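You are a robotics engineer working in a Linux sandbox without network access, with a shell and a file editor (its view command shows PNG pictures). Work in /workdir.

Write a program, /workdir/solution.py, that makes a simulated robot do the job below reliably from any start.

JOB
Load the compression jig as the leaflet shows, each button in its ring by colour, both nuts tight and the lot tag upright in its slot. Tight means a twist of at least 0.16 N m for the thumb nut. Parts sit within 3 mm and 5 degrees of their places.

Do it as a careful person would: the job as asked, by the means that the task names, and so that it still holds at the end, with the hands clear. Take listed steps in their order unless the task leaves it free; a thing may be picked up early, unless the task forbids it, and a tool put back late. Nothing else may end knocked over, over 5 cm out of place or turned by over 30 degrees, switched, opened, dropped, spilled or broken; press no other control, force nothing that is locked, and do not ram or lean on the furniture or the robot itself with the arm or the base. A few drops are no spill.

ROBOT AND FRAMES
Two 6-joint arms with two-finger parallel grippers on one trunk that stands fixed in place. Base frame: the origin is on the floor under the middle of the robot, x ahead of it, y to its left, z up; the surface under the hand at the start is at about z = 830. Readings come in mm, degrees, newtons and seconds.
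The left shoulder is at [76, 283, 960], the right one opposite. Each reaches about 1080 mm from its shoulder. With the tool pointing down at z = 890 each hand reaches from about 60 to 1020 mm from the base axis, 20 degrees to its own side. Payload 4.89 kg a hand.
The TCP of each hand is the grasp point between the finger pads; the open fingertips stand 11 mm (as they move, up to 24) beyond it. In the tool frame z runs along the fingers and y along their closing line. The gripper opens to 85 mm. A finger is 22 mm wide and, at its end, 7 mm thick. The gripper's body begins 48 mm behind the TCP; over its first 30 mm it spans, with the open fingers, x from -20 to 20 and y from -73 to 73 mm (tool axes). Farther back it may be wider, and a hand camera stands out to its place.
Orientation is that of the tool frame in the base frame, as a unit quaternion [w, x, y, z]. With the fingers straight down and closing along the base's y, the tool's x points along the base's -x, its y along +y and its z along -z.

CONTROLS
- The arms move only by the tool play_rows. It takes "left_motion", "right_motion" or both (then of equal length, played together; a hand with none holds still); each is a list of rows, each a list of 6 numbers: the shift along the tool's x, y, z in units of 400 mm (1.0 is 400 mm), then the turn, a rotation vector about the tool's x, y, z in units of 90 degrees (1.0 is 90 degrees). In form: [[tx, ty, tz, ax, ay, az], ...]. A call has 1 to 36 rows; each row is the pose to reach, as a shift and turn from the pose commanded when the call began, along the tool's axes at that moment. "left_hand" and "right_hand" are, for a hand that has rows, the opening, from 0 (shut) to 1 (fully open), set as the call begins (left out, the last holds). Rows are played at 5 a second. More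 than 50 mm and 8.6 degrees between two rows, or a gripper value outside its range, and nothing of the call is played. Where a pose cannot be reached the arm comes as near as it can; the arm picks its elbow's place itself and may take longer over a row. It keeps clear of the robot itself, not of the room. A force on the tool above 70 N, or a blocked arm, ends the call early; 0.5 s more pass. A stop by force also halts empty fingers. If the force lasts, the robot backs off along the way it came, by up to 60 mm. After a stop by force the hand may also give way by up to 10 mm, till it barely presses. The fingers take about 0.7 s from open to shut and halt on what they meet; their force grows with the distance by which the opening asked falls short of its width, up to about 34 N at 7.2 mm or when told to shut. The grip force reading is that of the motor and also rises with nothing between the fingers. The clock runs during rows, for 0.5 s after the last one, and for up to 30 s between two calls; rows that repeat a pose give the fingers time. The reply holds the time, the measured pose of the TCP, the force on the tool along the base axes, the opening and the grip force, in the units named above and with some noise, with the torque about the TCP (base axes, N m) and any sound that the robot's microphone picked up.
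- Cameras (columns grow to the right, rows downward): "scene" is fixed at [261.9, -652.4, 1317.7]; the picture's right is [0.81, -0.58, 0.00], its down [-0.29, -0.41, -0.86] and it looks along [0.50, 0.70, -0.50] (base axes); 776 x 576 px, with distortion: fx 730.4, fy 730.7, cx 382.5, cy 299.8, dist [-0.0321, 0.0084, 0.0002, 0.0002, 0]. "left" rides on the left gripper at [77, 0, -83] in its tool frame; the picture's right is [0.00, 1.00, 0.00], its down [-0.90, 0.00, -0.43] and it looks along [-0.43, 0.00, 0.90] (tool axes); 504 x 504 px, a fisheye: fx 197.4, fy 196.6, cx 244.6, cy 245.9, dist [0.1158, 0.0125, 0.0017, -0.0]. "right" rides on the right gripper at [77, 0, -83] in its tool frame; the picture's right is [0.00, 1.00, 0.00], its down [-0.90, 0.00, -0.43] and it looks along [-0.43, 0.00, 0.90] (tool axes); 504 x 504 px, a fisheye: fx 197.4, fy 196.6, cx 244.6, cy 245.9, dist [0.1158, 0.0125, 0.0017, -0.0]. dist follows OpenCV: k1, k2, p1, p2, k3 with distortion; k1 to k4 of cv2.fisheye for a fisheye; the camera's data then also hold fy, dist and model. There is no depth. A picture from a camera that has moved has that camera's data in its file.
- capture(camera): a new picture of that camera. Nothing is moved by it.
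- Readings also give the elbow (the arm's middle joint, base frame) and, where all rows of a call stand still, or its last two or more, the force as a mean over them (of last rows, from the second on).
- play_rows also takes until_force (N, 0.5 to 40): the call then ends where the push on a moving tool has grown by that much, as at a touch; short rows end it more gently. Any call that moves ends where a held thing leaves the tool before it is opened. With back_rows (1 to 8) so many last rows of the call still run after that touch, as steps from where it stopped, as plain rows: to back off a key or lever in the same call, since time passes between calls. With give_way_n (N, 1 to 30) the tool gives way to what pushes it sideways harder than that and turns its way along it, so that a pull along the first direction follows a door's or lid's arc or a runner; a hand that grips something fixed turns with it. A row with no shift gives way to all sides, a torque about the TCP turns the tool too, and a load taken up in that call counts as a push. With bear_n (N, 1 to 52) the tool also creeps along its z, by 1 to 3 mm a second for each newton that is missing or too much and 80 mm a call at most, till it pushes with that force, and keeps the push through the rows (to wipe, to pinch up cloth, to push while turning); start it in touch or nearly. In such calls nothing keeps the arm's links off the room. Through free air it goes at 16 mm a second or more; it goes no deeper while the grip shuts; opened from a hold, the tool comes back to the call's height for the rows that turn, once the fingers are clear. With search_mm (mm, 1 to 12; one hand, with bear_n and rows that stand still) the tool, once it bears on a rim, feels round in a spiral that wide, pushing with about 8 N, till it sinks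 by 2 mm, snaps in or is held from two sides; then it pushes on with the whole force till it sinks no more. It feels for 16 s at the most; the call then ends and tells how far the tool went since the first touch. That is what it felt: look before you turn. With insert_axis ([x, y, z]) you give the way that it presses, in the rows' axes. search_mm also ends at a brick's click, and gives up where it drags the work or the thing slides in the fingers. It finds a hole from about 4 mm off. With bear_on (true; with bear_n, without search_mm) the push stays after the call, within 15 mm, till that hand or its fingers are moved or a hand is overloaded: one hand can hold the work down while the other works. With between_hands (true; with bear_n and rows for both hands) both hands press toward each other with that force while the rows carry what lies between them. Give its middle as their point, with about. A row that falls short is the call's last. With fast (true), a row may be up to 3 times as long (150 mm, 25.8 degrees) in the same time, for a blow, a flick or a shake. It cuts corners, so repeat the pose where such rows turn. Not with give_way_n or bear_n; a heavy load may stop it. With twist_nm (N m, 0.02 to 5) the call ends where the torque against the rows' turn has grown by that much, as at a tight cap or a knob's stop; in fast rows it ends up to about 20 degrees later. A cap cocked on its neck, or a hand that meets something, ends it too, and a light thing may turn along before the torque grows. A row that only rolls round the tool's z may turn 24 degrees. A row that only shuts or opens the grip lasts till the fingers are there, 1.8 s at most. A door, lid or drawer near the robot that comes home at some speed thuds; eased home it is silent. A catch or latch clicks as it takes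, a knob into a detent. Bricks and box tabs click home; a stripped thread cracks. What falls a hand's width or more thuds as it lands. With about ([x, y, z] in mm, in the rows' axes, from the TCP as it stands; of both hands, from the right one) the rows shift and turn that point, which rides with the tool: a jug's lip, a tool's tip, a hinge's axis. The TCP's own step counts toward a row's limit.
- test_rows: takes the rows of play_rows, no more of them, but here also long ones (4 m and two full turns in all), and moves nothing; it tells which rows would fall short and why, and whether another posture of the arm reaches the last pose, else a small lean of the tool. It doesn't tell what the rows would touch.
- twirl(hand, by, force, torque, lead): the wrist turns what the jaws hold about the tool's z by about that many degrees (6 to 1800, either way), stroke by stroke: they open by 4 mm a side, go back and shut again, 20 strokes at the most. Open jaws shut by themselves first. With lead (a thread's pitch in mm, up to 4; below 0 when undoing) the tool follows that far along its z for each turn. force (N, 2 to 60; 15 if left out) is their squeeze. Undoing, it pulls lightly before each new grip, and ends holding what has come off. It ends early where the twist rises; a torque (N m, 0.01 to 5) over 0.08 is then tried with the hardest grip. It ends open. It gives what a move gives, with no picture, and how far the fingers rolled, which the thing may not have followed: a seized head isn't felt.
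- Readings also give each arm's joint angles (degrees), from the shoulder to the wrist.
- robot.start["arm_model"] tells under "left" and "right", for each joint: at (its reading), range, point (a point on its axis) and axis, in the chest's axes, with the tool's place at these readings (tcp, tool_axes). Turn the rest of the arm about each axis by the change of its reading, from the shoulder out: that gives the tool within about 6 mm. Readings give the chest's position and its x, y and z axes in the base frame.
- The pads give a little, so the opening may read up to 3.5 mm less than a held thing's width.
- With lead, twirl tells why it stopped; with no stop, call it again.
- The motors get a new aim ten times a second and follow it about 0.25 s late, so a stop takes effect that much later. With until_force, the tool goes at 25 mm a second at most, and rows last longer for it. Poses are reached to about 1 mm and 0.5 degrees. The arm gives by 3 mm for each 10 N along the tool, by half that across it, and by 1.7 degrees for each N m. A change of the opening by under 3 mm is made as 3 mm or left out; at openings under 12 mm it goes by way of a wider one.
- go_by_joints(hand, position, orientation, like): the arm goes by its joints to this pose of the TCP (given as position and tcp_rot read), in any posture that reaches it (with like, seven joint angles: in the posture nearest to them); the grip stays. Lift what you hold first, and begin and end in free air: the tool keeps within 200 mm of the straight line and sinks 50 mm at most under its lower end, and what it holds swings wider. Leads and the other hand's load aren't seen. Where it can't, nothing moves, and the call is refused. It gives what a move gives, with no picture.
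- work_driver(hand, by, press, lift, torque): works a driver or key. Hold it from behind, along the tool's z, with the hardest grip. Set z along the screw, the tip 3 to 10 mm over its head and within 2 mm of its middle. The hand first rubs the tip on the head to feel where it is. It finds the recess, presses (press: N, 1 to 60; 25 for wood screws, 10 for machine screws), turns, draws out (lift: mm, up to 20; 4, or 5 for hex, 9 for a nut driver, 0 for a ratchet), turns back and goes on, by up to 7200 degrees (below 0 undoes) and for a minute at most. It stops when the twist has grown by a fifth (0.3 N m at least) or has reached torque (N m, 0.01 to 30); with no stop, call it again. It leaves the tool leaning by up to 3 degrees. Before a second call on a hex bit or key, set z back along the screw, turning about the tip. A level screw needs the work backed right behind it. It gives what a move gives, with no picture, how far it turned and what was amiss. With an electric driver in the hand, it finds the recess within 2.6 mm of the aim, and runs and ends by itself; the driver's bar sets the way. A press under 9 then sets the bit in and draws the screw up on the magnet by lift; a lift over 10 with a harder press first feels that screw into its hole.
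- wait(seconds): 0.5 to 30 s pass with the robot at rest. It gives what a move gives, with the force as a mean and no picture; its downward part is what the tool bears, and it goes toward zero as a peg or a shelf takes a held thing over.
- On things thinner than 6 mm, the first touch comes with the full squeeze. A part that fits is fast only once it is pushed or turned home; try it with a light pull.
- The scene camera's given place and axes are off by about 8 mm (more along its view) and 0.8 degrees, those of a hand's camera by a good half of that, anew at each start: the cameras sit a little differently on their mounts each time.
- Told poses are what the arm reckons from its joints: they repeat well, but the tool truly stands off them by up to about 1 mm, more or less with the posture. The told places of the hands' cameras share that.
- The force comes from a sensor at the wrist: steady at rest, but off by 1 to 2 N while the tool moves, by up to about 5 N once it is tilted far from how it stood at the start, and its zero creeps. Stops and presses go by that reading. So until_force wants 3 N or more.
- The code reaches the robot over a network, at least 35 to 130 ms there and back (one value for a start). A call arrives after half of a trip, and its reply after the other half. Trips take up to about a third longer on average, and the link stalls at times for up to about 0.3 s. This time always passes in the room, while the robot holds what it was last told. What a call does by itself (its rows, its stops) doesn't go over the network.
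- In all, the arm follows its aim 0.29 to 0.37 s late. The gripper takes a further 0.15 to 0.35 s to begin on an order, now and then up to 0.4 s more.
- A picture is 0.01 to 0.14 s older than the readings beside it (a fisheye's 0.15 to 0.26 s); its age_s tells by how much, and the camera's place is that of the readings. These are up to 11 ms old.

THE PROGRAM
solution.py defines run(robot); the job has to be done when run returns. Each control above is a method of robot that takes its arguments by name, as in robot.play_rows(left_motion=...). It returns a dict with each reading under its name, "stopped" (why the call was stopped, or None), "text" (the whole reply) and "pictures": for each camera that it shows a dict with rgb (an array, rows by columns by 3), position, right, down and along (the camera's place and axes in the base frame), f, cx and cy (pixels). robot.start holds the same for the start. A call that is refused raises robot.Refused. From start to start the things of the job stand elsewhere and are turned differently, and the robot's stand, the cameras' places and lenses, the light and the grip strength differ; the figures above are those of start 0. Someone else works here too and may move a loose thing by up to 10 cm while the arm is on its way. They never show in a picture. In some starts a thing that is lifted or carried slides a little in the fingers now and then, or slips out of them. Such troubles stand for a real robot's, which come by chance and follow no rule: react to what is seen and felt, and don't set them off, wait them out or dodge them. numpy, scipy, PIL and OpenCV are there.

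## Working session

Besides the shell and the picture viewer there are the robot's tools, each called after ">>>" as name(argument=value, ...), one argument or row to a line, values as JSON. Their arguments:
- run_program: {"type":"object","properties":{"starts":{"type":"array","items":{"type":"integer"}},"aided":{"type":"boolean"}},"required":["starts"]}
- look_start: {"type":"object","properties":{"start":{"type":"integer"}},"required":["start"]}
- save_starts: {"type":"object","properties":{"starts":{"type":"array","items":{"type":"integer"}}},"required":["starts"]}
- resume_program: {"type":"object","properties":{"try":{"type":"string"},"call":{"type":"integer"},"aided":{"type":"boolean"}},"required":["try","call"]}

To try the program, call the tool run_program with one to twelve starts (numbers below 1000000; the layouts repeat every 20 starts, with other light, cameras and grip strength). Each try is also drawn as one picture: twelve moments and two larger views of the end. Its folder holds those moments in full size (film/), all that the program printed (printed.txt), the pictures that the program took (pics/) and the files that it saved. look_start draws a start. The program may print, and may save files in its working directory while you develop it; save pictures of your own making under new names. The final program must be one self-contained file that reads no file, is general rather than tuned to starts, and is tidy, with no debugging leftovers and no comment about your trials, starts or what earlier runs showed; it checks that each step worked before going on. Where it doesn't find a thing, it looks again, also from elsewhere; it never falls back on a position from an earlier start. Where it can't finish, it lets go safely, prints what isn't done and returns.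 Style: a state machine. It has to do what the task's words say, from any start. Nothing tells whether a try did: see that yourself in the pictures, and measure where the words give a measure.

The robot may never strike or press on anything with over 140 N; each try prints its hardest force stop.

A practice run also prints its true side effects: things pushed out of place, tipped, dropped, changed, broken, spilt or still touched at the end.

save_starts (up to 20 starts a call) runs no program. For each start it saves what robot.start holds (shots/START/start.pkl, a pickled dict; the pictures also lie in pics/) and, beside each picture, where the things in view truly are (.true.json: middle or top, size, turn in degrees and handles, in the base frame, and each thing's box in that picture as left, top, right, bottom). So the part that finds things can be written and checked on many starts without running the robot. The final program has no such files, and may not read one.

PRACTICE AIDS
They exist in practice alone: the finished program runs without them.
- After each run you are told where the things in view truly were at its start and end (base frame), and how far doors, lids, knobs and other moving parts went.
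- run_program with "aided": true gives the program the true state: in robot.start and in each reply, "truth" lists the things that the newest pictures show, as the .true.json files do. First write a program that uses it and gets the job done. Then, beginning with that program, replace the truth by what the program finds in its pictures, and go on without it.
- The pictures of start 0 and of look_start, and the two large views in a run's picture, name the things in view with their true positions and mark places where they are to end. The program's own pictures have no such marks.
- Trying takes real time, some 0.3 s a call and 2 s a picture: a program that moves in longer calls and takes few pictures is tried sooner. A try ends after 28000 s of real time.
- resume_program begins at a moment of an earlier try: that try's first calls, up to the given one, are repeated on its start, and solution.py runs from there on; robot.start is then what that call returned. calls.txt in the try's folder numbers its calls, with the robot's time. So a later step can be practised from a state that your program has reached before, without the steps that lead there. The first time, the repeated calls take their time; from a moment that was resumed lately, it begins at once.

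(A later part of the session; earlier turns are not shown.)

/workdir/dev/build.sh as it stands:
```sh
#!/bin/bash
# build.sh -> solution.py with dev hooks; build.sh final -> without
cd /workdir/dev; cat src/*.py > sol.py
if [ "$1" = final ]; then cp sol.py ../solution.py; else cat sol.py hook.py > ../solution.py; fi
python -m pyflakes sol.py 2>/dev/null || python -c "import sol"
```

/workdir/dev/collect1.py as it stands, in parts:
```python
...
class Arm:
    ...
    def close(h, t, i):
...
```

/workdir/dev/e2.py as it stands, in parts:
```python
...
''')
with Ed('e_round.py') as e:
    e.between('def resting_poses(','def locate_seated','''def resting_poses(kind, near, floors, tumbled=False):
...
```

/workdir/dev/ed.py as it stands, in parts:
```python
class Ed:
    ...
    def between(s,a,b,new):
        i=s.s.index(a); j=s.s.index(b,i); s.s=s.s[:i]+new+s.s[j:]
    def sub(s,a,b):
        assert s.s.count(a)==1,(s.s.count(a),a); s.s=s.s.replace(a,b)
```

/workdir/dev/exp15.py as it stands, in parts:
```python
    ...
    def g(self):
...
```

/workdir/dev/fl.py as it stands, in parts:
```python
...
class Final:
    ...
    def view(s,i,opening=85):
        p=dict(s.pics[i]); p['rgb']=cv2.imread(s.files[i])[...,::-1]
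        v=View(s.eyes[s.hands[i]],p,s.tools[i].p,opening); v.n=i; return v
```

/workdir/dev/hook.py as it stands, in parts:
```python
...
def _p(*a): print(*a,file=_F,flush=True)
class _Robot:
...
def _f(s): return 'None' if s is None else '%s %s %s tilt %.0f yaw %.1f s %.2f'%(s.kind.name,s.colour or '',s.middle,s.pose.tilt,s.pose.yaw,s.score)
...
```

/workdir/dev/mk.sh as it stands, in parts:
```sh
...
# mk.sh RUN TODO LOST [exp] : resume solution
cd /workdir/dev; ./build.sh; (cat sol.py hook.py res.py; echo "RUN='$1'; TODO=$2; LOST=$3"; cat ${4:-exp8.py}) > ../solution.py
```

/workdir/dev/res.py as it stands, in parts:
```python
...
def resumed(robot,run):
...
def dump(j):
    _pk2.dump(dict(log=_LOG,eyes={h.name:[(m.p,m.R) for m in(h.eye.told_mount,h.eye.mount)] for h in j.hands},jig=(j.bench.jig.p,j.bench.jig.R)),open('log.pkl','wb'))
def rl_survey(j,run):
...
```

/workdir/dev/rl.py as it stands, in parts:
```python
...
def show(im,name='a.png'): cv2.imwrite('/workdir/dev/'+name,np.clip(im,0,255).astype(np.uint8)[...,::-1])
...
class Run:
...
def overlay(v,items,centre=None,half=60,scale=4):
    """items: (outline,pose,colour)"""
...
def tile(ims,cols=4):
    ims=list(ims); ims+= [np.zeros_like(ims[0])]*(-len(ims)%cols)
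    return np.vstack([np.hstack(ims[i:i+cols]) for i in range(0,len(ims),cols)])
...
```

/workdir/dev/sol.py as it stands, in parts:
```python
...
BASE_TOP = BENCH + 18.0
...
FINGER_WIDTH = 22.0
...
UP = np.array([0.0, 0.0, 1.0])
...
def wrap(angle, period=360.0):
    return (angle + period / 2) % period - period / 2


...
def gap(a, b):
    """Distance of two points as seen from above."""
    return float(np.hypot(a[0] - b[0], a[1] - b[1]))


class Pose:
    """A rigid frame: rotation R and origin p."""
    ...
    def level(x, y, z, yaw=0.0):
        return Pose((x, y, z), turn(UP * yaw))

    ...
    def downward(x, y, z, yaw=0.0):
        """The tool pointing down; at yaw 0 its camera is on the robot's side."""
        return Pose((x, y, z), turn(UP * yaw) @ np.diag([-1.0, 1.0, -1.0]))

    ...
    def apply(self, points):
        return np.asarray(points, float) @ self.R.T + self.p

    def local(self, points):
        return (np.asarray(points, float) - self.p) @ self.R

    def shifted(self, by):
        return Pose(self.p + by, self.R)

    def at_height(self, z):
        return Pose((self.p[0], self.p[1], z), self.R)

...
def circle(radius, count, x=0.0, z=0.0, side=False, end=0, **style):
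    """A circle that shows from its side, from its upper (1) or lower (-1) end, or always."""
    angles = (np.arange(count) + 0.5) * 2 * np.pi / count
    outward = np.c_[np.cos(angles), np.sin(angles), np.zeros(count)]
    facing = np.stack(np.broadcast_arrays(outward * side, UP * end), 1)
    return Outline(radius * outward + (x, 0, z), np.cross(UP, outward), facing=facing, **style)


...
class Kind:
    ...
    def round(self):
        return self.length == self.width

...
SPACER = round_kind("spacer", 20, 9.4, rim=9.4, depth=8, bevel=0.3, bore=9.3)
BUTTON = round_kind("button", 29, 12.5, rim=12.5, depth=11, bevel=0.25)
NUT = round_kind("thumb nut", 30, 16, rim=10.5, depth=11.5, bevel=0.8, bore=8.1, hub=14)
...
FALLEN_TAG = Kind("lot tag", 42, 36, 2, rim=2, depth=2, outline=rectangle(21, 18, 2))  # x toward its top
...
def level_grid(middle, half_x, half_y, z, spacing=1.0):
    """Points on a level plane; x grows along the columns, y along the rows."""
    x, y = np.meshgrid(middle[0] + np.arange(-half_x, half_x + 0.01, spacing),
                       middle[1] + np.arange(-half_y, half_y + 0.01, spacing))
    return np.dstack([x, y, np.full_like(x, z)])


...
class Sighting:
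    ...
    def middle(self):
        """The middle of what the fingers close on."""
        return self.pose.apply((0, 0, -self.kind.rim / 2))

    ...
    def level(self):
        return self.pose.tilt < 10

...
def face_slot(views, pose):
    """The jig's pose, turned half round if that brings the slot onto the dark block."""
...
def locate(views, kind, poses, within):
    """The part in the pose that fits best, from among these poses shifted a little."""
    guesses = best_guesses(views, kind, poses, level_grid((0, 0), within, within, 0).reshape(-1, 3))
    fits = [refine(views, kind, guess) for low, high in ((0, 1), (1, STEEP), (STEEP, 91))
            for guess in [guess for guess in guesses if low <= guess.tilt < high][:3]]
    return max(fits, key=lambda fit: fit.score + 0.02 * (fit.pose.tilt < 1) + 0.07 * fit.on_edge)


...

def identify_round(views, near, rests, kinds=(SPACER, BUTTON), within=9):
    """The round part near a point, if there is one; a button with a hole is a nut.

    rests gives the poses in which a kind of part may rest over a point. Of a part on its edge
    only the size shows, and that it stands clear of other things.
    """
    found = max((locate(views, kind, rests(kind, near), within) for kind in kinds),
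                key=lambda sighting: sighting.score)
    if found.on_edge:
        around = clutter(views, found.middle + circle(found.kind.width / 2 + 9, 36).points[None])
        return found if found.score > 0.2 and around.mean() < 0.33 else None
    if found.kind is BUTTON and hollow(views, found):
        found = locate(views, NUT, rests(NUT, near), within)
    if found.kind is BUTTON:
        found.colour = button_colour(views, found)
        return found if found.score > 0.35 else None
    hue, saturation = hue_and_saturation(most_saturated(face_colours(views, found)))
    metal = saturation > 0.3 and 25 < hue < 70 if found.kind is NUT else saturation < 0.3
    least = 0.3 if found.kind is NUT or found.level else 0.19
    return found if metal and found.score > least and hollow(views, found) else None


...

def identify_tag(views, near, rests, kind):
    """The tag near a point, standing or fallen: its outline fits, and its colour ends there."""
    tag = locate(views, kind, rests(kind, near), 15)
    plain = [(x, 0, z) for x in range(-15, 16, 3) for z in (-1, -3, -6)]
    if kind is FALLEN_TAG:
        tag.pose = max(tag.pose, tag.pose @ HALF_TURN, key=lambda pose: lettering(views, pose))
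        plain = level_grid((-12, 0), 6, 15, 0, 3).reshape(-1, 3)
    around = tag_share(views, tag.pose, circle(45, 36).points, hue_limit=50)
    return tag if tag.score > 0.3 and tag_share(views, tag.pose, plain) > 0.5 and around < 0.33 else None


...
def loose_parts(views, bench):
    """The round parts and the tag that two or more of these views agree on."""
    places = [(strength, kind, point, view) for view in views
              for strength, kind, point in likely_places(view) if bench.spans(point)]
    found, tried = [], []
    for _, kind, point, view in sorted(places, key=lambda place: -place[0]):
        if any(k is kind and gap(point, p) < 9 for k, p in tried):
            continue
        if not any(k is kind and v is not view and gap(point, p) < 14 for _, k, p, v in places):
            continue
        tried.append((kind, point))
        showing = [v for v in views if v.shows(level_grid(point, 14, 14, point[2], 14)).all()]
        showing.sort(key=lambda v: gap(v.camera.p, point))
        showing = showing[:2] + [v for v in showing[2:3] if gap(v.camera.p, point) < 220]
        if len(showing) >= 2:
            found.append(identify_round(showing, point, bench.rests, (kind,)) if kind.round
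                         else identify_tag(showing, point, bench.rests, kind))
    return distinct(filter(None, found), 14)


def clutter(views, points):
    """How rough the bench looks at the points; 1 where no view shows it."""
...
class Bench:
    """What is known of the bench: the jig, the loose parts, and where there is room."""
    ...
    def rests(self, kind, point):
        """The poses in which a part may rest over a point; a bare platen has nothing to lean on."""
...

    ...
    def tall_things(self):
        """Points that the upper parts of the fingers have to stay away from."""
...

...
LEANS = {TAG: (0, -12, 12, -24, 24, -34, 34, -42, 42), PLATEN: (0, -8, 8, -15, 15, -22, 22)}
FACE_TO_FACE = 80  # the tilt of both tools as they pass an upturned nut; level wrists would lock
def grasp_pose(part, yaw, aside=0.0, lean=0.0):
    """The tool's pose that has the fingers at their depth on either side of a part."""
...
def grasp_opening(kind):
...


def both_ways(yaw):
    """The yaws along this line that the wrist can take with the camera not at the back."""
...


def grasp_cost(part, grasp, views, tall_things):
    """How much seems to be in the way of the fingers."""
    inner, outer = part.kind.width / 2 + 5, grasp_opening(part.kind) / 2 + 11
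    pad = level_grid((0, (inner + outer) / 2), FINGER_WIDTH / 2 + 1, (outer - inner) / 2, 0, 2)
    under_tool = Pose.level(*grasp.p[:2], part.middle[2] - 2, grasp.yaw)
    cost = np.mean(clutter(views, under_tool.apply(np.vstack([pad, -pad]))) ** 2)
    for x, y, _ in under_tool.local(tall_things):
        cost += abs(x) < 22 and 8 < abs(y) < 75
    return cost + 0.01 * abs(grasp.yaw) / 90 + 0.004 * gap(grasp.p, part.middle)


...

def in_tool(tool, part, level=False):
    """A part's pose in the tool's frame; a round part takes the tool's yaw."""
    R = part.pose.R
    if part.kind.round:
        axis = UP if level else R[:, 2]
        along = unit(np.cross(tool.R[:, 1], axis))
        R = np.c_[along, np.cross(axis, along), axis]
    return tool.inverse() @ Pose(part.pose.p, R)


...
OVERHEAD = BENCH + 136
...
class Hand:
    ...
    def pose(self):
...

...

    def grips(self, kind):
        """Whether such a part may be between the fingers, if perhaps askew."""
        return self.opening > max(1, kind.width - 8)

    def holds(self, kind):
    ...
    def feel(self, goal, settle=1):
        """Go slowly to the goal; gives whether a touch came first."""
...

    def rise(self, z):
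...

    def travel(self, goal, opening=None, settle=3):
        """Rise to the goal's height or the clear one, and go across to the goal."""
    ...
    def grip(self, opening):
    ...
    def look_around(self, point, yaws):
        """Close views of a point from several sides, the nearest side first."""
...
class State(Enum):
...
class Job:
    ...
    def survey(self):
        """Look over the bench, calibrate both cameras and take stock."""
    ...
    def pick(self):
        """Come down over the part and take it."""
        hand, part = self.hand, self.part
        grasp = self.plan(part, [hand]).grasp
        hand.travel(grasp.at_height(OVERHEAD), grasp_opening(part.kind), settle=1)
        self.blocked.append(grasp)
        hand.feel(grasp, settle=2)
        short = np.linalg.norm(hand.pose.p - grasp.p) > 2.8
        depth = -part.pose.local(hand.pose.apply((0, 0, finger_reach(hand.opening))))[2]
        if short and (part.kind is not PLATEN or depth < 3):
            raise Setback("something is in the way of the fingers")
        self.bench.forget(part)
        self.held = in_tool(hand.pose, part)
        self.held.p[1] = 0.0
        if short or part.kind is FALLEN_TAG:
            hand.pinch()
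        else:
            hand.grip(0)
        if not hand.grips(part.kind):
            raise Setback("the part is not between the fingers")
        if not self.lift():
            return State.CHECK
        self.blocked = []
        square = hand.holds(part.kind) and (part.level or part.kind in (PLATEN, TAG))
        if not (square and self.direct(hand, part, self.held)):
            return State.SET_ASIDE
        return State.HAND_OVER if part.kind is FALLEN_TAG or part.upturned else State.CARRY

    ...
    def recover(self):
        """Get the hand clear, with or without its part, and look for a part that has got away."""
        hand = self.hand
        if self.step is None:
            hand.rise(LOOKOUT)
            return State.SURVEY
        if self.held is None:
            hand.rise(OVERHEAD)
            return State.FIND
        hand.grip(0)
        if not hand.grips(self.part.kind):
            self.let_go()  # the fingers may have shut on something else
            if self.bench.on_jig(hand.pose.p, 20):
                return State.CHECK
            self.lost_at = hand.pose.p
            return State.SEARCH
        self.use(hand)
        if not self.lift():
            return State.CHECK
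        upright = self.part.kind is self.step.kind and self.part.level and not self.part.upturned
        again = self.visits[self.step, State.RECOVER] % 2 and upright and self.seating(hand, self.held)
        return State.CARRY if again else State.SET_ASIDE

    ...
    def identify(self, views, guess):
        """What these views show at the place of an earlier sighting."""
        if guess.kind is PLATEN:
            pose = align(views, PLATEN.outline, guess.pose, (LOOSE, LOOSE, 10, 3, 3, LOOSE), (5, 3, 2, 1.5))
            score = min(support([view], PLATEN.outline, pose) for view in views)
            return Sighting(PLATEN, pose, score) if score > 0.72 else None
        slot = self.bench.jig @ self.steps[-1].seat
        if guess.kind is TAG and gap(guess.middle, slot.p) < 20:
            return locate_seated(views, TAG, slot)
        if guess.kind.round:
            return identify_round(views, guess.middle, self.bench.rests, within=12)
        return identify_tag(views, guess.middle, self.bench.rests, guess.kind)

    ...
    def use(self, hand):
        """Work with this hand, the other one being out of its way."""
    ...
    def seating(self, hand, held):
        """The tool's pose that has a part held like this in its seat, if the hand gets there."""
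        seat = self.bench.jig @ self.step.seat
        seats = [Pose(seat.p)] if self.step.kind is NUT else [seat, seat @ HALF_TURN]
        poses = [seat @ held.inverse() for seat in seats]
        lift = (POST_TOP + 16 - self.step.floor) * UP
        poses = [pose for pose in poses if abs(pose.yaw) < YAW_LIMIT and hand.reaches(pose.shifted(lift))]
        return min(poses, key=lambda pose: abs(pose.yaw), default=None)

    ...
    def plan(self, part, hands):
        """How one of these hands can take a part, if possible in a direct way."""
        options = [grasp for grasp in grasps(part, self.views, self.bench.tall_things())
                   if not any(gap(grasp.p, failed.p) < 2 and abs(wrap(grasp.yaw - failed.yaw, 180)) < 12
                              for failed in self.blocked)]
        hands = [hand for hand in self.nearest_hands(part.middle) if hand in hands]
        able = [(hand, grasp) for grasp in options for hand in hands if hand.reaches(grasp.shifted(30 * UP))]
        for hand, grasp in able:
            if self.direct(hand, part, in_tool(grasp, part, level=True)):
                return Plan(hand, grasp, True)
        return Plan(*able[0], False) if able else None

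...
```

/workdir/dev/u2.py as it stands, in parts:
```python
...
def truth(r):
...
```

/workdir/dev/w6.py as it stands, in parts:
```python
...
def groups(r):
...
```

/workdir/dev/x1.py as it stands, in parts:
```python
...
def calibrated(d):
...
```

```bash
cd /workdir/dev; cat > /tmp/e4.py <<'EOF'
import sys; sys.path.insert(0,'/workdir/dev')
from ed import Ed
with Ed('e_round.py') as e:
    e.between('def identify_round(','    if found.kind is BUTTON and hollow','''def identify_round(views, near, bench, kinds=(SPACER, BUTTON), within=9):
    """The round part near a point, if there is one; a button with a hole is a nut.

    Of a part on its edge only the size shows: it has to stand clear of other things, or be new since the survey.
    """
    found = max((locate(views, kind, bench.rests(kind, near), within) for kind in kinds),
                key=lambda sighting: sighting.score)
    if found.on_edge:
        spot = level_grid(found.middle, 5, 5, found.middle[2])
        new = np.mean(clutter(views, spot) - clutter(bench.views, spot)) > 0.25
        clear = clutter(views, found.middle + circle(found.kind.width / 2 + 9, 36).points[None]).mean() < 0.33
        return found if found.score > 0.2 and (clear or new) else None
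''')
    e.sub('locate(views, NUT, rests(NUT, near), within)','locate(views, NUT, bench.rests(NUT, near), within)')
    e.sub('def identify_tag(views, near, rests, kind):','def identify_tag(views, near, bench, kind):')
    e.sub('locate(views, kind, rests(kind, near), 15)','locate(views, kind, bench.rests(kind, near), 15)')
    e.sub('identify_round(showing, point, bench.rests, (kind,))','identify_round(showing, point, bench, (kind,))')
    e.sub('identify_tag(showing, point, bench.rests, kind)','identify_tag(showing, point, bench, kind)')
with Ed('f_bench.py') as e:
    e.between('def grasp_cost(','def in_tool(','''def grasp_cost(part, grasp, views, bench):
    """How much seems to be in the way of the fingers, and how far off the part's diameter they close."""
    inner, outer = part.kind.width / 2 + 5, grasp_opening(part.kind) / 2 + 11
    pad = level_grid((0, (inner + outer) / 2), FINGER_WIDTH / 2 + 1, (outer - inner) / 2, 0, 2)
    under_tool = Pose.level(*grasp.p[:2], part.middle[2] - 2, grasp.yaw)
    cost = np.mean(clutter(views, under_tool.apply(np.vstack([pad, -pad]))) ** 2)
    for x, y, _ in under_tool.local(bench.tall_things()):
        cost += abs(x) < 22 and 8 < abs(y) < 75
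    if part.middle[2] < BASE_TOP:
        cost += any(map(bench.on_jig, under_tool.apply([*pad[-2, (0, -1)], *-pad[-2, (0, -1)]])))
    askew = abs(grasp.R[:, 1] @ part.pose.R[:, 2])
    return cost + 0.4 * askew + 0.01 * abs(grasp.yaw) / 90 + 0.004 * gap(grasp.p, part.middle)


def grasps(part, views, bench):
    """The ways to take a part, the best first; a leaning tool reaches farther."""
    kind = part.kind
    if kind is FALLEN_TAG:
        return [grasp_pose(part, yaw, aside) for aside in (0, 7, -7, 14, -14) for yaw in both_ways(part.pose.yaw)]
    if not kind.round:
        return [grasp_pose(part, yaw, lean=lean) for lean in LEANS[kind] for yaw in both_ways(part.pose.yaw)]
    if part.level:
        ways = list(itertools.product(range(-90, 91, 10), (0,) if kind is NUT else (0, -3, 3)))
    else:
        x, y, _ = part.pose.R[:, 2]
        offsets = (itertools.product(range(-90, 90, 15), (0, 4, -4, 8, -8)) if part.on_edge
                   else ((0, 0), (15, 0), (-15, 0), (0, 4), (0, -4)))
        ways = [(yaw, aside) for swing, aside in offsets for yaw in both_ways(np.degrees(np.arctan2(y, x)) + swing)]
    if part.level or part.on_edge:
        ways.sort(key=lambda way: grasp_cost(part, grasp_pose(part, *way), views, bench))
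    leans = (2 * (90 - FACE_TO_FACE),) if part.upturned else (0, -14, -25)
    return [grasp_pose(part, *way, lean) for lean in leans for way in ways]


''')
with Ed('g_hand.py') as e:
    e.sub('''    def grips(self, kind):
        """Whether such a part may be between the fingers, if perhaps askew."""
        return self.opening > max(1, kind.width - 8)
''','''    def grips(self, kind, on_edge=False):
        """Whether such a part may be between the fingers, if perhaps askew; one on its edge also by its faces."""
        return self.opening > (kind.height - 3 if on_edge else max(1, kind.width - 8))
''')
with Ed('h_job.py') as e:
    e.sub('if not hand.grips(part.kind):','if not hand.grips(part.kind, part.on_edge):')
    e.sub('if not hand.grips(self.part.kind):','if not hand.grips(self.part.kind, self.part.on_edge):')
    e.sub('identify_round(views, guess.middle, self.bench.rests, within=12)','identify_round(views, guess.middle, self.bench, within=12)')
    e.sub('identify_tag(views, guess.middle, self.bench.rests, guess.kind)','identify_tag(views, guess.middle, self.bench, guess.kind)')
    e.sub('grasps(part, self.views, self.bench.tall_things())','grasps(part, self.views, self.bench)')
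    e.sub('''        """The tool's pose that has a part held like this in its seat, if the hand gets there."""
''','''        """The tool's pose that has a part held like this in its seat, if the hand gets there."""
        if self.step.kind.round and held.tilt > 12:
            return None
''')
EOF
python3 /tmp/e4.py; cat src/*.py > sol.py; python -m pyflakes sol.py; awk 'length>118' sol.py
cat > x5.py <<'EOF'
from x1 import *
r=calibrated('/workdir/runs/059_start112'); P=np.array((635,99,840.))
b=Bench(); b.jig=r.jig; b.tumbled=True; b.deck=868.5; b.front,b.back=500,817
b.views=[r.view(i) for i in range(groups(r)[0])]
for G in (range(70,75),range(75,83),range(99,107)):
    V=[r.view(i) for i in G]
    print([F(x) for x in loose_parts(V,b) if x.on_edge])
for G in ((115,116,117,118),(70,71,72,73,74)):
    V=[r.view(i) for i in G]
    f=identify_round(V,P+(2,2,0),b,within=12); print(F(f))
    f=f or locate(V,SPACER,b.rests(SPACER,P),9); spot=level_grid(f.middle,5,5,f.middle[2]); print(F(f),clutter(V,spot).mean(),clutter(b.views,spot).mean())
    t=time.process_time(); g=grasps(f,V,b); print(time.process_time()-t)
    for q in g[:5]: print('  ',q.p.round(1),round(q.yaw),round(grasp_cost(f,q,V,b),2))
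inner,outer=15,28
pad = level_grid((0, (inner + outer) / 2), FINGER_WIDTH / 2 + 1, (outer - inner) / 2, 0, 2); print(pad[-2,(0,-1)])
EOF
python3 x5.py; cat hook.py res.py mk.sh; cat exp15.py
```

```text
['spacer  [633.5  99.3 839.9] tilt 90 yaw 104.3 s 0.28']
['spacer  [633.9  98.6 839.9] tilt 90 yaw 108.9 s 0.26']
['spacer  [633.9  98.4 839.8] tilt 90 yaw 105.9 s 0.25']
spacer  [633.9  99.3 839.9] tilt 90 yaw 103.5 s 0.33
spacer  [633.9  99.3 839.9] tilt 90 yaw 103.5 s 0.33 0.9781397398838327 0.4819291545996653
0.05092922899999941
   [634.1 107.3 860.5] 89 0.2
   [634.1 107.3 860.5] -91 0.2
   [634.  103.3 860.5] 89 0.28
   [634.  103.3 860.5] -91 0.28
   [636.2 106.9 860.5] 74 0.37
spacer  [633.8  99.1 840.4] tilt 90 yaw 103.6 s 0.29
spacer  [633.8  99.1 840.4] tilt 90 yaw 103.6 s 0.29 0.9821258395171361 0.4903829925316424
0.0588692780000013
   [634.  107.1 861. ] 89 0.2
   [634.  107.1 861. ] -91 0.2
   [633.9 103.1 861. ] 89 0.29
   [633.9 103.1 861. ] -91 0.29
   [636.  106.8 861. ] 74 0.36
[[-12.  25.   0.]
 [ 12.  25.   0.]]


# ===== dev hooks =====
import pickle as _pk, time as _tm, traceback as _tb
np.set_printoptions(precision=1,suppress=True,linewidth=200)
_CAP=1100; _LOG=[]; _F=open('trace.txt','w'); _S={'state':'','job':None,'truth':None}
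def _p(*a): print(*a,file=_F,flush=True)
class _Robot:
    def __init__(s,r): s.r=r; s.start=r.start; s.Refused=r.Refused; s.n=0
    def __getattr__(s,name):
        def call(**k):
            if s.n>=_CAP or _tm.process_time()>1500: raise SystemExit('dev cap reached')
            out=getattr(s.r,name)(**k); s.n+=1
            if name=='capture': _S['pic']=out['pictures'][k['camera']]; _S['truth']=out.get('truth')
            else:
                h=k.get('hand') or ('left' if 'left_motion' in k else 'right'); st=out['stopped'] or ''
                _p('   %d %s %s'%(s.n,name[:5],h[0]),np.array(out[h+'_position']),'w',out[h+'_grip_width'],'F',np.array(out[h+'_contact_force']),{a:b for a,b in k.items() if a in('bear_n','search_mm','until_force')} or '',out.get('fingers rolled',''),'TOUCH' if 'as was asked' in st else st[:200])
            return out
        return call
_look=Hand.look
def _look2(self):
    v=_look(self); j=_S['job']; v.n=len(_LOG)
    _LOG.append(dict(hand=self.name,pic={k:x for k,x in _S['pic'].items() if k!='rgb'},p=self.pose.p,opening=self.opening,state=_S['state'],step=j.steps.index(j.step) if j.step else -1,truth=_S['truth'],call=j.robot.n,
        held=None if j.held is None else (j.held.p.copy(),j.held.R.copy()),kind=j.part and j.part.kind.name))
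    return v
Hand.look=_look2
def _f(s): return 'None' if s is None else '%s %s %s tilt %.0f yaw %.1f s %.2f'%(s.kind.name,s.colour or '',s.middle,s.pose.tilt,s.pose.yaw,s.score)
def _wrap(name):
    f=getattr(Job,name)
    def g(self):
        _S['state']=name; _p('== %s [%s] view %d cpu %.0f'%(name.upper(),self.step,len(_LOG),_tm.process_time()))
        try: return f(self)
        except Setback as e: _p('!! SETBACK',e); raise
        finally:
            if name in('survey','search'):
                if self.bench.jig: _p('  jig',self.bench.jig.p,'%.2f'%self.bench.jig.yaw)
                for s in self.bench.stock: _p('  stock',_f(s))
            if name=='find' and self.step.kind is PLATEN: _p('  part',_f(self.part))
            if name in('pick','carry') and self.held is not None: _p('  held',self.held.p,'tilt %.1f'%self.held.tilt)
    setattr(Job,name,g)
for _s in State:
    if _s is not State.DONE: _wrap(_s.name.lower())
def _trace(name):
    f=globals()[name]
    def g(*a,**k):
        r=f(*a,**k)
        if _S['state'] not in('survey','search'): _p('    %s ->'%name,_f(r))
        return r
    globals()[name]=g
for _n in('identify_round','identify_tag','locate_held','locate_seated'): _trace(_n)
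_jip=Job.track_jig
def _jip2(self,views):
    j=self.bench.jig; sp=support(views,LOADED_JIG.outline,j,within=1.5); r=_jip(self,views)
    _p('    jig %s %.2f'%(r,sp),self.bench.jig.p[:2],'%.2f'%self.bench.jig.yaw,'truth',[(t['centre'],t['tilt']) for t in _S['truth'] or [] if gap(t['centre'],views[0].tool.p)<25 and t['centre'][2]>POST_TOP]); return r
Job.track_jig=_jip2
def run(robot):
    j=Job(_Robot(robot)); _S['job']=j
    try: j.run()
    finally:
        _p('END cpu %.0f'%_tm.process_time())
        _pk.dump(dict(log=_LOG,eyes={h.name:[(m.p,m.R) for m in(h.eye.told_mount,h.eye.mount)] for h in j.hands},jig=j.bench.jig and (j.bench.jig.p,j.bench.jig.R)),open('log.pkl','wb'))

# ===== resume helper (dev) =====
import pickle as _pk2
def resumed(robot,run):
    D=_pk2.load(open('/workdir/runs/%s/log.pkl'%run,'rb')); n=int(run.split('start')[-1])
    S=_pk2.load(open('/workdir/shots/%d/start.pkl'%(n%20),'rb'))
    now=dict(robot.start); robot.start=S
    j=Job(robot); robot.start=now
    r=robot.wait(seconds=0.5)
    for h in j.hands:
        h.reading=r; h.eye.told_mount,h.eye.mount=[Pose(*m) for m in D['eyes'][h.name]]; h.eye.calibrated=True
    j.bench.jig=Pose(*D['jig'])
    return j
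def truth(robot,hand,name):
    c=robot.capture(camera=hand.name)
    return [(t['centre'],t['tilt'],t['yaw']) for t in c['truth'] if name in t['name']]
def dump(j):
    _pk2.dump(dict(log=_LOG,eyes={h.name:[(m.p,m.R) for m in(h.eye.told_mount,h.eye.mount)] for h in j.hands},jig=(j.bench.jig.p,j.bench.jig.R)),open('log.pkl','wb'))
def rl_survey(j,run):
    import glob,os
    d='/workdir/runs/'+run; D=_pk2.load(open(d+'/log.pkl','rb')); log=D['log']
    files=sorted([f for f in glob.glob(d+'/pics/*.png') if not os.path.basename(f).startswith('000_')],key=lambda f:int(os.path.basename(f).split('_')[0])); files=files[len(files)-len(log):]
    eyes={h.name:h.eye for h in j.hands}
    for e,f in zip(log,files):
        if e['state']=='survey' and e['p'][2]>1030: j.bench.views.append(View(eyes[e['hand']],dict(e['pic'],rgb=cv2.imread(f)[...,::-1]),e['p'],e['opening']))
    T=__import__('json').load(open('/workdir/shots/%d/pics/000_scene.true.json'%(int(run.split('start')[-1])%20)))['things']
    xs=[t['centre'][0] for t in T]; j.bench.front,j.bench.back=min(xs),max(xs)
#!/bin/bash
# mk.sh RUN TODO LOST [exp] : resume solution
cd /workdir/dev; ./build.sh; (cat sol.py hook.py res.py; echo "RUN='$1'; TODO=$2; LOST=$3"; cat ${4:-exp8.py}) > ../solution.py

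# dev: drop parts at chosen moments
import os as _os
_DROPS={
 63:{0:('fit',30),2:('fit',55),5:('fit',25),7:('fit',45),12:('fit',20)},
 64:{1:('fit',62),3:('carry',.85),6:('carry',.95),11:('fit',30),13:('carry',.9)},
 65:{0:('carry',.9),4:('fit',25),8:('fit',45),12:('carry',.97),14:('fit',30)},
 68:{1:('fit',20),5:('carry',.5),9:('carry',.9),13:('fit',14),14:('carry',.9)},
 69:{2:('carry',.5),5:('fit',50),6:('fit',42),10:('fit',15),12:('carry',.5)},
}.get(int(_os.getcwd().split('start')[-1]),{})
_dropped=set()
def _drop(name):
    f=getattr(Job,name)
    def g(self):
        k=self.steps.index(self.step)
        if k in _DROPS and _DROPS[k][0]==name and k not in _dropped:
            _dropped.add(k); h=self.hand; goal=self.seating(h,self.held); a=_DROPS[k][1]
            _p('== DROP [%s] %s %s'%(self.step,name,a))
            top=goal.at_height(self.carrying_height())
            if name=='fit': h.move(top); h.move(goal.at_height(min(goal.p[2]+a,top.p[2])),settle=0)
            else: h.move(h.pose.nudged(h.pose.twist_to(top)*a),settle=0)
            h.grip(self.part.kind.width+5); h.grip(0)
            raise Setback('dropped on purpose')
        return f(self)
    setattr(Job,name,g)
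_drop('carry'); _drop('fit')
python3.13: No module named pyflakes
```

```bash
cd /workdir/dev; grep -h -A6 "== PICK \[spacer" ../runs/056_start9[1-4]/trace.txt | grep -o "w [0-9.]*" | sort | uniq -c | sort -k3 -n | head -12 | tr '\n' ' '; echo
cat > /tmp/e5.py <<'EOF'
import sys; sys.path.insert(0,'/workdir/dev')
from ed import Ed
with Ed('f_bench.py') as e:
    e.sub('''    if part.middle[2] < BASE_TOP:
        cost += any(map(bench.on_jig, under_tool.apply([*pad[-2, (0, -1)], *-pad[-2, (0, -1)]])))
''','''    corners = under_tool.apply([(x, y, 0) for x in (-12, 12) for y in (3 - outer, outer - 3)])
    cost += part.middle[2] < BASE_TOP and any(map(bench.on_jig, corners))
''')
with Ed('g_hand.py') as e:
    e.sub('(kind.height - 3 if on_edge','(kind.height - 1.2 if on_edge')
EOF
python3 /tmp/e5.py; cat src/*.py > sol.py
grep -n capture ../runs/059_start112/calls.txt | sed -n '70,72p'; grep -n capture ../runs/059_start114/calls.txt | sed -n '62,65p'; cat exp8.py
cat > mkres.py <<'EOF'
"""mkres.py RUN: writes log.pkl (eyes, jig, survey views) for a run of the final build, so that res.py can resume it"""
from x1 import *
d='/workdir/runs/'+sys.argv[1]; r=calibrated(d); n=groups(r)[0]
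i=[i for i in groups(r)][-1]; r.jig=face_slot([r.view(k) for k in range(i,i+5)],r.jig)
log=[dict(hand=r.hands[i],pic=r.pics[i],p=r.tools[i].p,opening=85,state='survey' if i<n else '') for i in range(len(r.files))]
pickle.dump(dict(log=log,eyes={h:[(m.p,m.R) for m in(e.told_mount,e.mount)] for h,e in r.eyes.items()},jig=(r.jig.p,r.jig.R)),open(d+'/log.pkl','wb'))
print(r.jig.p,r.jig.yaw)
EOF
python3 mkres.py 059_start112; python3 mkres.py 059_start114
```

```text
      2 w        2 w 0.0       2 w 3       6 w 19.2      11 w 19.6      20 w 20.0       6 w 28       4 w 31       4 w 33.6       2 w 33.7      22 w 34.0      12 w 34.4 
225:225 525.9 s capture
235:235 548.7 s capture
237:237 550.9 s capture
183:183 408.8 s capture
189:189 425.0 s capture
196:196 441.2 s capture
198:198 444.0 s capture
def run(robot):
    R=_Robot(robot); j=resumed(R,RUN); _S['job']=j
    r=rl_survey(j,RUN)
    j.bench.done=[s for i,s in enumerate(j.steps) if i not in TODO]
    j.lost_at=LOST and np.array(LOST)
    j.visits[None,State.SURVEY]=0
    j.survey=lambda: State.NEXT
    try: j.run()
    finally: _p('END cpu %.0f'%_tm.process_time()); dump(j)
[648.34  -1.57 848.  ] 88.1482862873324
[780.67   0.3  848.  ] -90.04617705258671
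```

```bash
cd /workdir/dev; ./mk.sh 059_start112 "[7]" "(636,124,900)" 2>&1 | tail -1; tail -9 ../solution.py | head -3
```

```text
def run(robot):
    R=_Robot(robot); j=resumed(R,RUN); _S['job']=j
    r=rl_survey(j,RUN)
```

>>> resume_program(
  try="runs/059_start112",
  call=235,
  aided=true,
)

```text
start 112: the program ran to its end; ended at 751 s after 87 calls; force stops 0; side effects: none; picture: runs/061_start112/film.png
truly, at the start (base frame, mm): compression jig middle [649.0, -2.0, 865.0], turned 88.0 degrees; steel spacer middle [503.0, 361.0, 835.0], turned 114.0 degrees; steel spacer middle [694.0, 358.0, 839.0], turned 155.0 degrees; test button middle [754.0, 240.0, 844.0], turned -90.0 degrees; test button middle [604.0, 235.0, 844.0], turned 162.0 degrees; test button middle [624.0, 422.0, 836.0], turned 142.0 degrees; platen middle [654.0, -230.0, 850.0], turned -90.0 degrees; steel spacer middle [636.0, 124.0, 839.0], turned -1.0 degrees; steel spacer middle [786.0, 76.0, 835.0], turned -127.0 degrees; test button middle [589.0, 160.0, 842.0], turned 50.0 degrees; test button middle [754.0, 175.0, 844.0], turned -90.0 degrees; test button middle [817.0, 369.0, 836.0], turned 168.0 degrees; platen middle [742.0, -230.0, 850.0], turned -90.0 degrees; lot tag middle [750.0, -355.0, 859.0], turned 0.0 degrees; thumb nut middle [536.0, -258.0, 838.0], turned 145.0 degrees; thumb nut middle [722.0, -447.0, 838.0], turned 162.0 degrees
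truly, at the end (base frame, mm): compression jig middle [649.0, -2.0, 865.0], turned 88.0 degrees; steel spacer middle [646.0, -68.0, 873.0], turned -35.0 degrees; platen middle [654.0, -230.0, 850.0], turned -90.0 degrees; steel spacer middle [651.0, 64.0, 873.0], turned -127.0 degrees; steel spacer middle [647.0, -68.0, 853.0], turned -77.0 degrees; test button middle [589.0, 160.0, 842.0], turned 50.0 degrees; test button middle [754.0, 175.0, 844.0], turned -90.0 degrees; test button middle [817.0, 369.0, 836.0], turned 168.0 degrees; platen middle [649.0, -2.0, 864.0], turned 88.0 degrees; lot tag middle [750.0, -355.0, 859.0], turned 0.0 degrees; thumb nut middle [536.0, -258.0, 838.0], turned 145.0 degrees; thumb nut middle [722.0, -447.0, 838.0], turned 162.0 degrees; parts board middle [690.0, -255.0, 840.0], turned -90.0 degrees; parts board middle [690.0, 240.0, 834.0], turned -90.0 degrees
spacer at +66 mm, 20 mm over the base: stopped in row 3 (left hand): the held thing left the tool; the commanded pose is now the measured one
```

```bash
cd /workdir/dev; grep -v "^   [0-9]* play" ../runs/061_start112/trace.txt | cut -c1-130 | head -50
cat > exp19.py <<'EOF'
def run(robot):
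    R=_Robot(robot); j=resumed(R,RUN); _S['job']=j
    rl_survey(j,RUN); b=j.bench; h=j.use(j.hands[0]); j.step=j.steps[7]; b.tumbled=True
    V=h.look_around((634,99,840),(-90,-30,30,90)); f=identify_round(V,np.array((634,99,840.)),b,within=12); _p(_f(f))
    g=min((g for g in grasps(f,V,b)[:150] if abs(wrap(g.yaw-88,180))<8 and g.tilt<1),key=lambda g:abs(gap(g.p,f.middle)-8)-g.p[1]/1e3)
    h.travel(g.at_height(OVERHEAD),34); h.feel(g); h.grip(0); h.rise(OVERHEAD)
    # stand it in the open, then take it by its faces and stand it against the jig's long side
    q=Pose.downward(540,20,g.p[2]+1,0); h.travel(q.at_height(OVERHEAD)); h.feel(q.shifted(-6*UP)); h.grip(31); h.rise(OVERHEAD)
    V=h.look_around((535,20,840),(-50,50)); f=identify_round(V,np.array((535,20,840.)),b,within=12); _p(_f(f))
    g=grasp_pose(f,wrap(f.pose.yaw+90,180)); g=g.shifted(np.array([0,-6,0.])); h.travel(g.at_height(OVERHEAD),34); h.feel(g); h.grip(0); _p('faces',h.opening); h.rise(OVERHEAD)
    q=Pose.downward(649-55-12.5-6,0,g.p[2]+1,g.yaw-90*np.sign(g.yaw) if g.yaw>0 else g.yaw+90); 
    off=g.local(f.middle); q=q.shifted((np.array([649-55-12,0,0])-q.apply(off))*(1,1,0))
    if q.p[0]>649-55-13: q=Pose.downward(0,0,g.p[2]+1,wrap(q.yaw+180)); q=q.shifted((np.array([649-55-12,0,0])-q.apply(off))*(1,1,0))
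    _p('goal',q.p,q.yaw)
    h.travel(q.at_height(OVERHEAD)); h.feel(q.shifted(-6*UP)); h.grip(22); h.rise(OVERHEAD); _p(truth(R,h,'spacer'))
    j.bench.done=[s for i,s in enumerate(j.steps) if i not in TODO]
    j.lost_at=np.array((580,0,900.)); j.step=None
    j.survey=lambda: State.NEXT
    try: j.run()
    finally: _p('END cpu %.0f'%_tm.process_time()); dump(j)
EOF
sed -i 's/g=g.shifted(np.array(\[0,-6,0.\]))/g=g.shifted(-6*heading(g.yaw))/' exp19.py
./mk.sh 059_start112 "[7]" "None" exp19.py 2>&1 | tail -1
```

```text
   1 wait r [ 430.7 -401.3 1077.7] w 85.0 F [ 0.9  0.2 -0.2]   
== NEXT [None] view 0 cpu 1
== FIND [spacer at +66 mm, 20 mm over the base] view 0 cpu 1
== SEARCH [spacer at +66 mm, 20 mm over the base] view 0 cpu 1
  jig [648.3  -1.6 848. ] 88.15
  stock button yellow [753.6 175.  843.8] tilt 0 yaw -2.0 s 0.78
  stock button red [589.3 160.1 840.1] tilt 27 yaw 0.0 s 0.75
  stock spacer  [634.6  98.8 839.8] tilt 90 yaw 104.3 s 0.27
== NEXT [spacer at +66 mm, 20 mm over the base] view 5 cpu 8
== FIND [spacer at +66 mm, 20 mm over the base] view 5 cpu 8
    identify_round -> spacer  [634.6  99.  839. ] tilt 90 yaw 104.6 s 0.29
== PICK [spacer at +66 mm, 20 mm over the base] view 9 cpu 9
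  held [ 3.3  0.  20.8] tilt 90.0
== SET_ASIDE [spacer at +66 mm, 20 mm over the base] view 9 cpu 9
== FIND [spacer at +66 mm, 20 mm over the base] view 9 cpu 10
    identify_round -> spacer  [672.4 181.4 840.9] tilt 30 yaw -3.9 s 0.64
== PICK [spacer at +66 mm, 20 mm over the base] view 11 cpu 10
  held [ 2.4  0.  17.4] tilt 30.2
== SET_ASIDE [spacer at +66 mm, 20 mm over the base] view 11 cpu 10
== FIND [spacer at +66 mm, 20 mm over the base] view 11 cpu 10
    identify_round -> spacer  [664.  180.9 840.3] tilt 27 yaw 3.7 s 0.49
== PICK [spacer at +66 mm, 20 mm over the base] view 13 cpu 11
  held [ 2.5  0.  18.8] tilt 27.3
== SET_ASIDE [spacer at +66 mm, 20 mm over the base] view 13 cpu 11
== FIND [spacer at +66 mm, 20 mm over the base] view 13 cpu 11
    identify_round -> spacer  [663.1 181.3 842.1] tilt 0 yaw 1.6 s 0.60
== PICK [spacer at +66 mm, 20 mm over the base] view 15 cpu 11
!! SETBACK stopped in row 3 (left hand): the held thing left the tool; the commanded pose is now the measured one
  held [ 0.3  0.  16.5] tilt 0.3
== RECOVER [spacer at +66 mm, 20 mm over the base] view 15 cpu 12
== SEARCH [spacer at +66 mm, 20 mm over the base] view 15 cpu 12
  jig [648.3  -1.6 848. ] 88.15
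  stock spacer  [656.5 194.  842.1] tilt 0 yaw -0.5 s 0.83
  stock button red [589.1 160.1 840.2] tilt 26 yaw 0.1 s 0.75
  stock button green [815.8 368.3 836. ] tilt 0 yaw -2.2 s 0.71
  stock button yellow [753.7 174.9 843.7] tilt 0 yaw -2.1 s 0.68
== NEXT [spacer at +66 mm, 20 mm over the base] view 20 cpu 17
== FIND [spacer at +66 mm, 20 mm over the base] view 20 cpu 17
    identify_round -> spacer  [655.9 193.9 842.1] tilt 0 yaw -0.5 s 0.67
== PICK [spacer at +66 mm, 20 mm over the base] view 22 cpu 18
  held [ 0.3  0.  15.3] tilt 0.1
== CARRY [spacer at +66 mm, 20 mm over the base] view 22 cpu 18
    locate_held -> spacer  [649.8  64.7 920.3] tilt 2 yaw 87.8 s 0.16
    jig True 0.87 [648.3  -1.6] 88.15 truth [([650.0, 65.0, 922.0], 179)]
  held [ 0.2  0.  17.4] tilt 0.1
== FIT [spacer at +66 mm, 20 mm over the base] view 23 cpu 18
== NEXT [spacer at +66 mm, 20 mm over the base] view 23 cpu 18
== FINISH [spacer at +66 mm, 20 mm over the base] view 23 cpu 18
END cpu 18
```

>>> resume_program(
  try="runs/059_start112",
  call=235,
  aided=true,
)

```text
start 112: the program ran to its end; ended at 740 s after 74 calls; force stops 0; side effects: none; picture: runs/062_start112/film.png
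truly, at the start (base frame, mm): compression jig middle [649.0, -2.0, 865.0], turned 88.0 degrees; steel spacer middle [503.0, 361.0, 835.0], turned 114.0 degrees; steel spacer middle [694.0, 358.0, 839.0], turned 155.0 degrees; test button middle [754.0, 240.0, 844.0], turned -90.0 degrees; test button middle [604.0, 235.0, 844.0], turned 162.0 degrees; test button middle [624.0, 422.0, 836.0], turned 142.0 degrees; platen middle [654.0, -230.0, 850.0], turned -90.0 degrees; steel spacer middle [636.0, 124.0, 839.0], turned -1.0 degrees; steel spacer middle [786.0, 76.0, 835.0], turned -127.0 degrees; test button middle [589.0, 160.0, 842.0], turned 50.0 degrees; test button middle [754.0, 175.0, 844.0], turned -90.0 degrees; test button middle [817.0, 369.0, 836.0], turned 168.0 degrees; platen middle [742.0, -230.0, 850.0], turned -90.0 degrees; lot tag middle [750.0, -355.0, 859.0], turned 0.0 degrees; thumb nut middle [536.0, -258.0, 838.0], turned 145.0 degrees; thumb nut middle [722.0, -447.0, 838.0], turned 162.0 degrees
truly, at the end (base frame, mm): compression jig middle [649.0, -2.0, 865.0], turned 88.0 degrees; steel spacer middle [646.0, -68.0, 873.0], turned -36.0 degrees; platen middle [654.0, -230.0, 850.0], turned -90.0 degrees; steel spacer middle [651.0, 64.0, 873.0], turned 60.0 degrees; steel spacer middle [647.0, -68.0, 853.0], turned -77.0 degrees; test button middle [589.0, 160.0, 842.0], turned 50.0 degrees; test button middle [754.0, 175.0, 844.0], turned -90.0 degrees; test button middle [817.0, 369.0, 836.0], turned 168.0 degrees; platen middle [649.0, -2.0, 864.0], turned 88.0 degrees; lot tag middle [750.0, -355.0, 859.0], turned 0.0 degrees; thumb nut middle [536.0, -258.0, 838.0], turned 145.0 degrees; thumb nut middle [722.0, -447.0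, 838.0], turned 162.0 degrees; parts board middle [690.0, -255.0, 840.0], turned -90.0 degrees; parts board middle [690.0, 240.0, 834.0], turned -90.0 degrees
```

```bash
cd /workdir/dev; grep -v "^   [0-9]* play" ../runs/062_start112/trace.txt | cut -c1-150 | head -40
cat > x6.py <<'EOF'
from rl import *
r=Run('061'); ims=[overlay(r.view(i),[],(668,181,842),50,2) for i in range(9,15)]
print([[ (t['centre'],t['tilt']) for t in r.log[i]['truth'] if 'spacer' in t['name'] and t['centre'][1]>90] for i in (10,12,14)])
r=Run('062'); ims+=[overlay(r.view(i),[],(575,0,842),50,2) for i in range(7,min(19,len(r.log)))]
show(tile(ims,6))
EOF
python3 x6.py
```

```text
   1 wait r [ 430.8 -401.2 1077.9] w 85.0 F [ 0.9  0.2 -0.2]   
    identify_round -> spacer  [634.2  98.7 839.2] tilt 90 yaw 104.1 s 0.27
spacer  [634.2  98.7 839.2] tilt 90 yaw 104.1 s 0.27
    identify_round -> spacer  [530.1  24.6 839.9] tilt 90 yaw 13.2 s 0.34
spacer  [530.1  24.6 839.9] tilt 90 yaw 13.2 s 0.34
faces 9.1
goal [576.2  -1.4 861.5] 13.210230894699762
[([647.0, -68.0, 873.0], 0, -35.0), ([583.0, 0.0, 840.0], 90, 13.0), ([647.0, -68.0, 853.0], 0, -77.0)]
== NEXT [None] view 6 cpu 2
== FIND [spacer at +66 mm, 20 mm over the base] view 6 cpu 2
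== SEARCH [spacer at +66 mm, 20 mm over the base] view 6 cpu 2
  jig [648.3  -1.6 848. ] 88.15
  stock platen  [ 653.7 -230.1  847.4] tilt 0 yaw -90.1 s 1.00
  stock thumb nut  [ 536.  -256.5  840.2] tilt 0 yaw -6.4 s 0.80
  stock button yellow [757.4 175.7 836.6] tilt 0 yaw 1.5 s 0.73
  stock button red [589.3 159.4 840. ] tilt 25 yaw 0.0 s 0.66
  stock spacer  [583.3  -0.8 839.4] tilt 90 yaw 103.8 s 0.31
== NEXT [spacer at +66 mm, 20 mm over the base] view 11 cpu 12
== FIND [spacer at +66 mm, 20 mm over the base] view 11 cpu 12
    identify_round -> spacer  [582.8  -0.7 839.1] tilt 90 yaw 103.1 s 0.27
== PICK [spacer at +66 mm, 20 mm over the base] view 15 cpu 13
  held [-7.   0.  21.3] tilt 90.0
== SET_ASIDE [spacer at +66 mm, 20 mm over the base] view 15 cpu 13
== FIND [spacer at +66 mm, 20 mm over the base] view 15 cpu 13
    identify_round -> spacer  [521.3  -7.  834.3] tilt 0 yaw -2.7 s 0.87
== PICK [spacer at +66 mm, 20 mm over the base] view 17 cpu 14
  held [-0.1  0.  15.9] tilt 0.1
== CARRY [spacer at +66 mm, 20 mm over the base] view 17 cpu 14
    locate_held -> spacer  [650.2  64.  921. ] tilt 3 yaw 88.1 s 0.19
    jig True 0.82 [648.3  -1.6] 88.15 truth [([650.0, 64.0, 922.0], 180)]
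  held [-0.   0.2 16.6] tilt 0.2
== FIT [spacer at +66 mm, 20 mm over the base] view 18 cpu 14
== NEXT [spacer at +66 mm, 20 mm over the base] view 18 cpu 14
== FINISH [spacer at +66 mm, 20 mm over the base] view 18 cpu 14
END cpu 14
[[([670.0, 182.0, 843.0], 0)], [([662.0, 180.0, 843.0], 0)], [([663.0, 181.0, 843.0], 0)]]
```

View /workdir/dev/a.png

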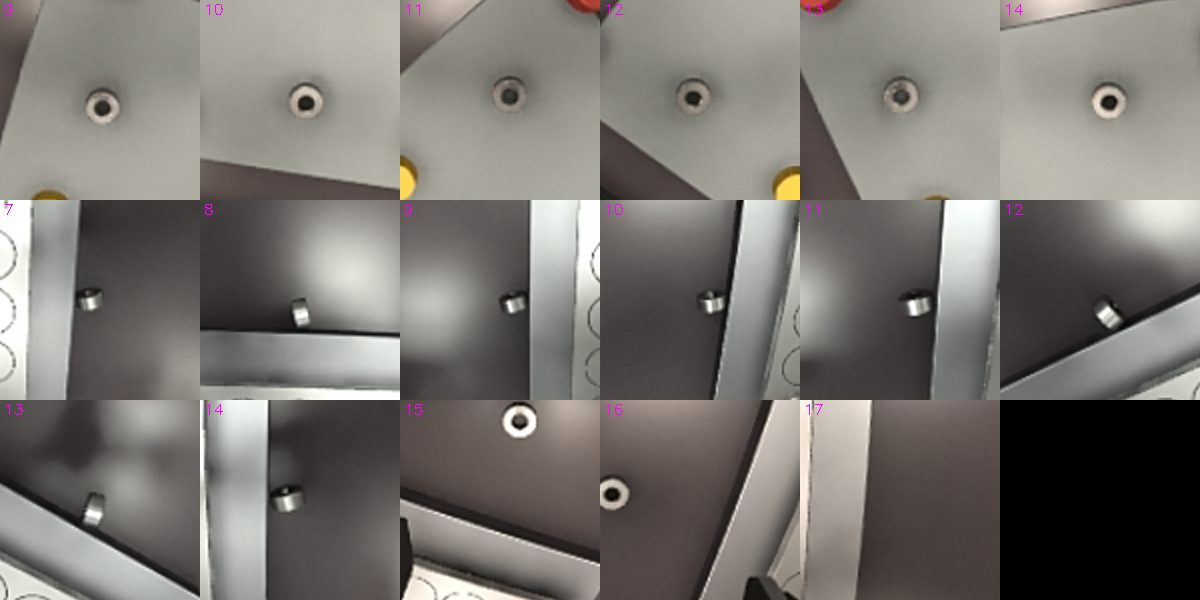

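```bash
cd /workdir/dev; cat > x7.py <<'EOF'
from rl import *
import multiprocessing as mp
cv2.setNumThreads(1)
def one(d):
    r=Run(d); out=[]
    b=Bench(); b.jig=r.jig
    key=lambda i:(r.log[i]['state'],r.log[i]['step'],r.log[i]['hand'])
    G=[]; 
    for i,e in enumerate(r.log):
        if e['state']!='find': continue
        if G and G[-1][-1]==i-1 and gap(r.log[i-1]['p'],e['p'])<25 and len(G[-1])<4 and key(i)==key(i-1): G[-1].append(i)
        else: G.append([i])
    for g in G:
        e=r.log[g[-1]]
        T=[t for t in e['truth'] or [] if 'spacer' in t['name'] and gap(t['centre'],e['p'])<15 and t['centre'][2]<847]
        if not T or len(g)<2: continue
        t=T[0]; V=[r.view(i) for i in g]; P=np.array(t['centre'])
        f=locate(V,SPACER,b.rests(SPACER,P),12); tt=min(t['tilt'],180-t['tilt'])
        a=clutter(V,f.middle+circle(19,36).points[None])
        out.append((tt>10,f.pose.tilt>10,round(float(a.max()),2),d[-12:],g[0]))
    return out
if __name__=='__main__':
    ds=[d for a in sys.argv[1:] for d in sorted(glob.glob('/workdir/runs/%s*'%a))]
    with mp.Pool(2) as P: O=[x for o in P.imap(one,ds) for x in o]
    for a in (True,False):
        for c in (True,False):
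            L=sorted(x[2] for x in O if x[0]==a and x[1]==c); print('truly leaning',a,'judged leaning',c,len(L),L if len(L)<45 else L[::len(L)//20])
    print([x for x in O if x[0]!=x[1]])
EOF
time python3 x7.py 061 056 055 046 045 042 039
```

```text
truly leaning True judged leaning True 11 [0.1, 0.13, 0.86, 0.86, 0.86, 0.89, 0.9, 0.91, 0.91, 0.94, 0.94]
truly leaning True judged leaning False 0 []
truly leaning False judged leaning True 4 [0.12, 0.15, 0.19, 0.95]
truly leaning False judged leaning False 166 [0.07, 0.15, 0.19, 0.21, 0.22, 0.23, 0.25, 0.26, 0.26, 0.27, 0.28, 0.29, 0.3, 0.31, 0.32, 0.35, 0.42, 0.89, 0.91, 0.95, 0.96]
[(False, True, 0.15, '/055_start64', 29), (False, True, 0.12, '/046_start65', 70), (False, True, 0.19, '/046_start68', 30), (False, True, 0.95, '/042_start73', 64)]
real	0m20.316s
user	0m38.797s
sys	0m0.714s
```

```bash
cd /workdir/dev; cat > /tmp/e6.py <<'EOF'
import sys; sys.path.insert(0,'/workdir/dev')
from ed import Ed
with Ed('e_round.py') as e:
    e.between('    if found.on_edge:\n        spot','    if found.kind is BUTTON and hollow','''    around = clutter(views, found.middle + circle(found.kind.width / 2 + 9, 36).points[None])
    if found.on_edge:
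        spot = level_grid(found.middle, 5, 5, found.middle[2])
        new = np.mean(clutter(views, spot) - clutter(bench.views, spot)) > 0.25
        return found if found.score > 0.2 and (around.mean() < 0.33 or new) else None
    if found.kind is SPACER and not found.level and around.max() < 0.35:  # there is nothing to lean on
        found = locate(views, SPACER, [pose for pose in bench.rests(SPACER, near) if pose.tilt < 1], within)
''')
EOF
python3 /tmp/e6.py; ./mk.sh 059_start114 "[7]" "(871,18,900)" 2>&1 | tail -1; awk 'length>118' sol.py
```

```text
(no output)
```

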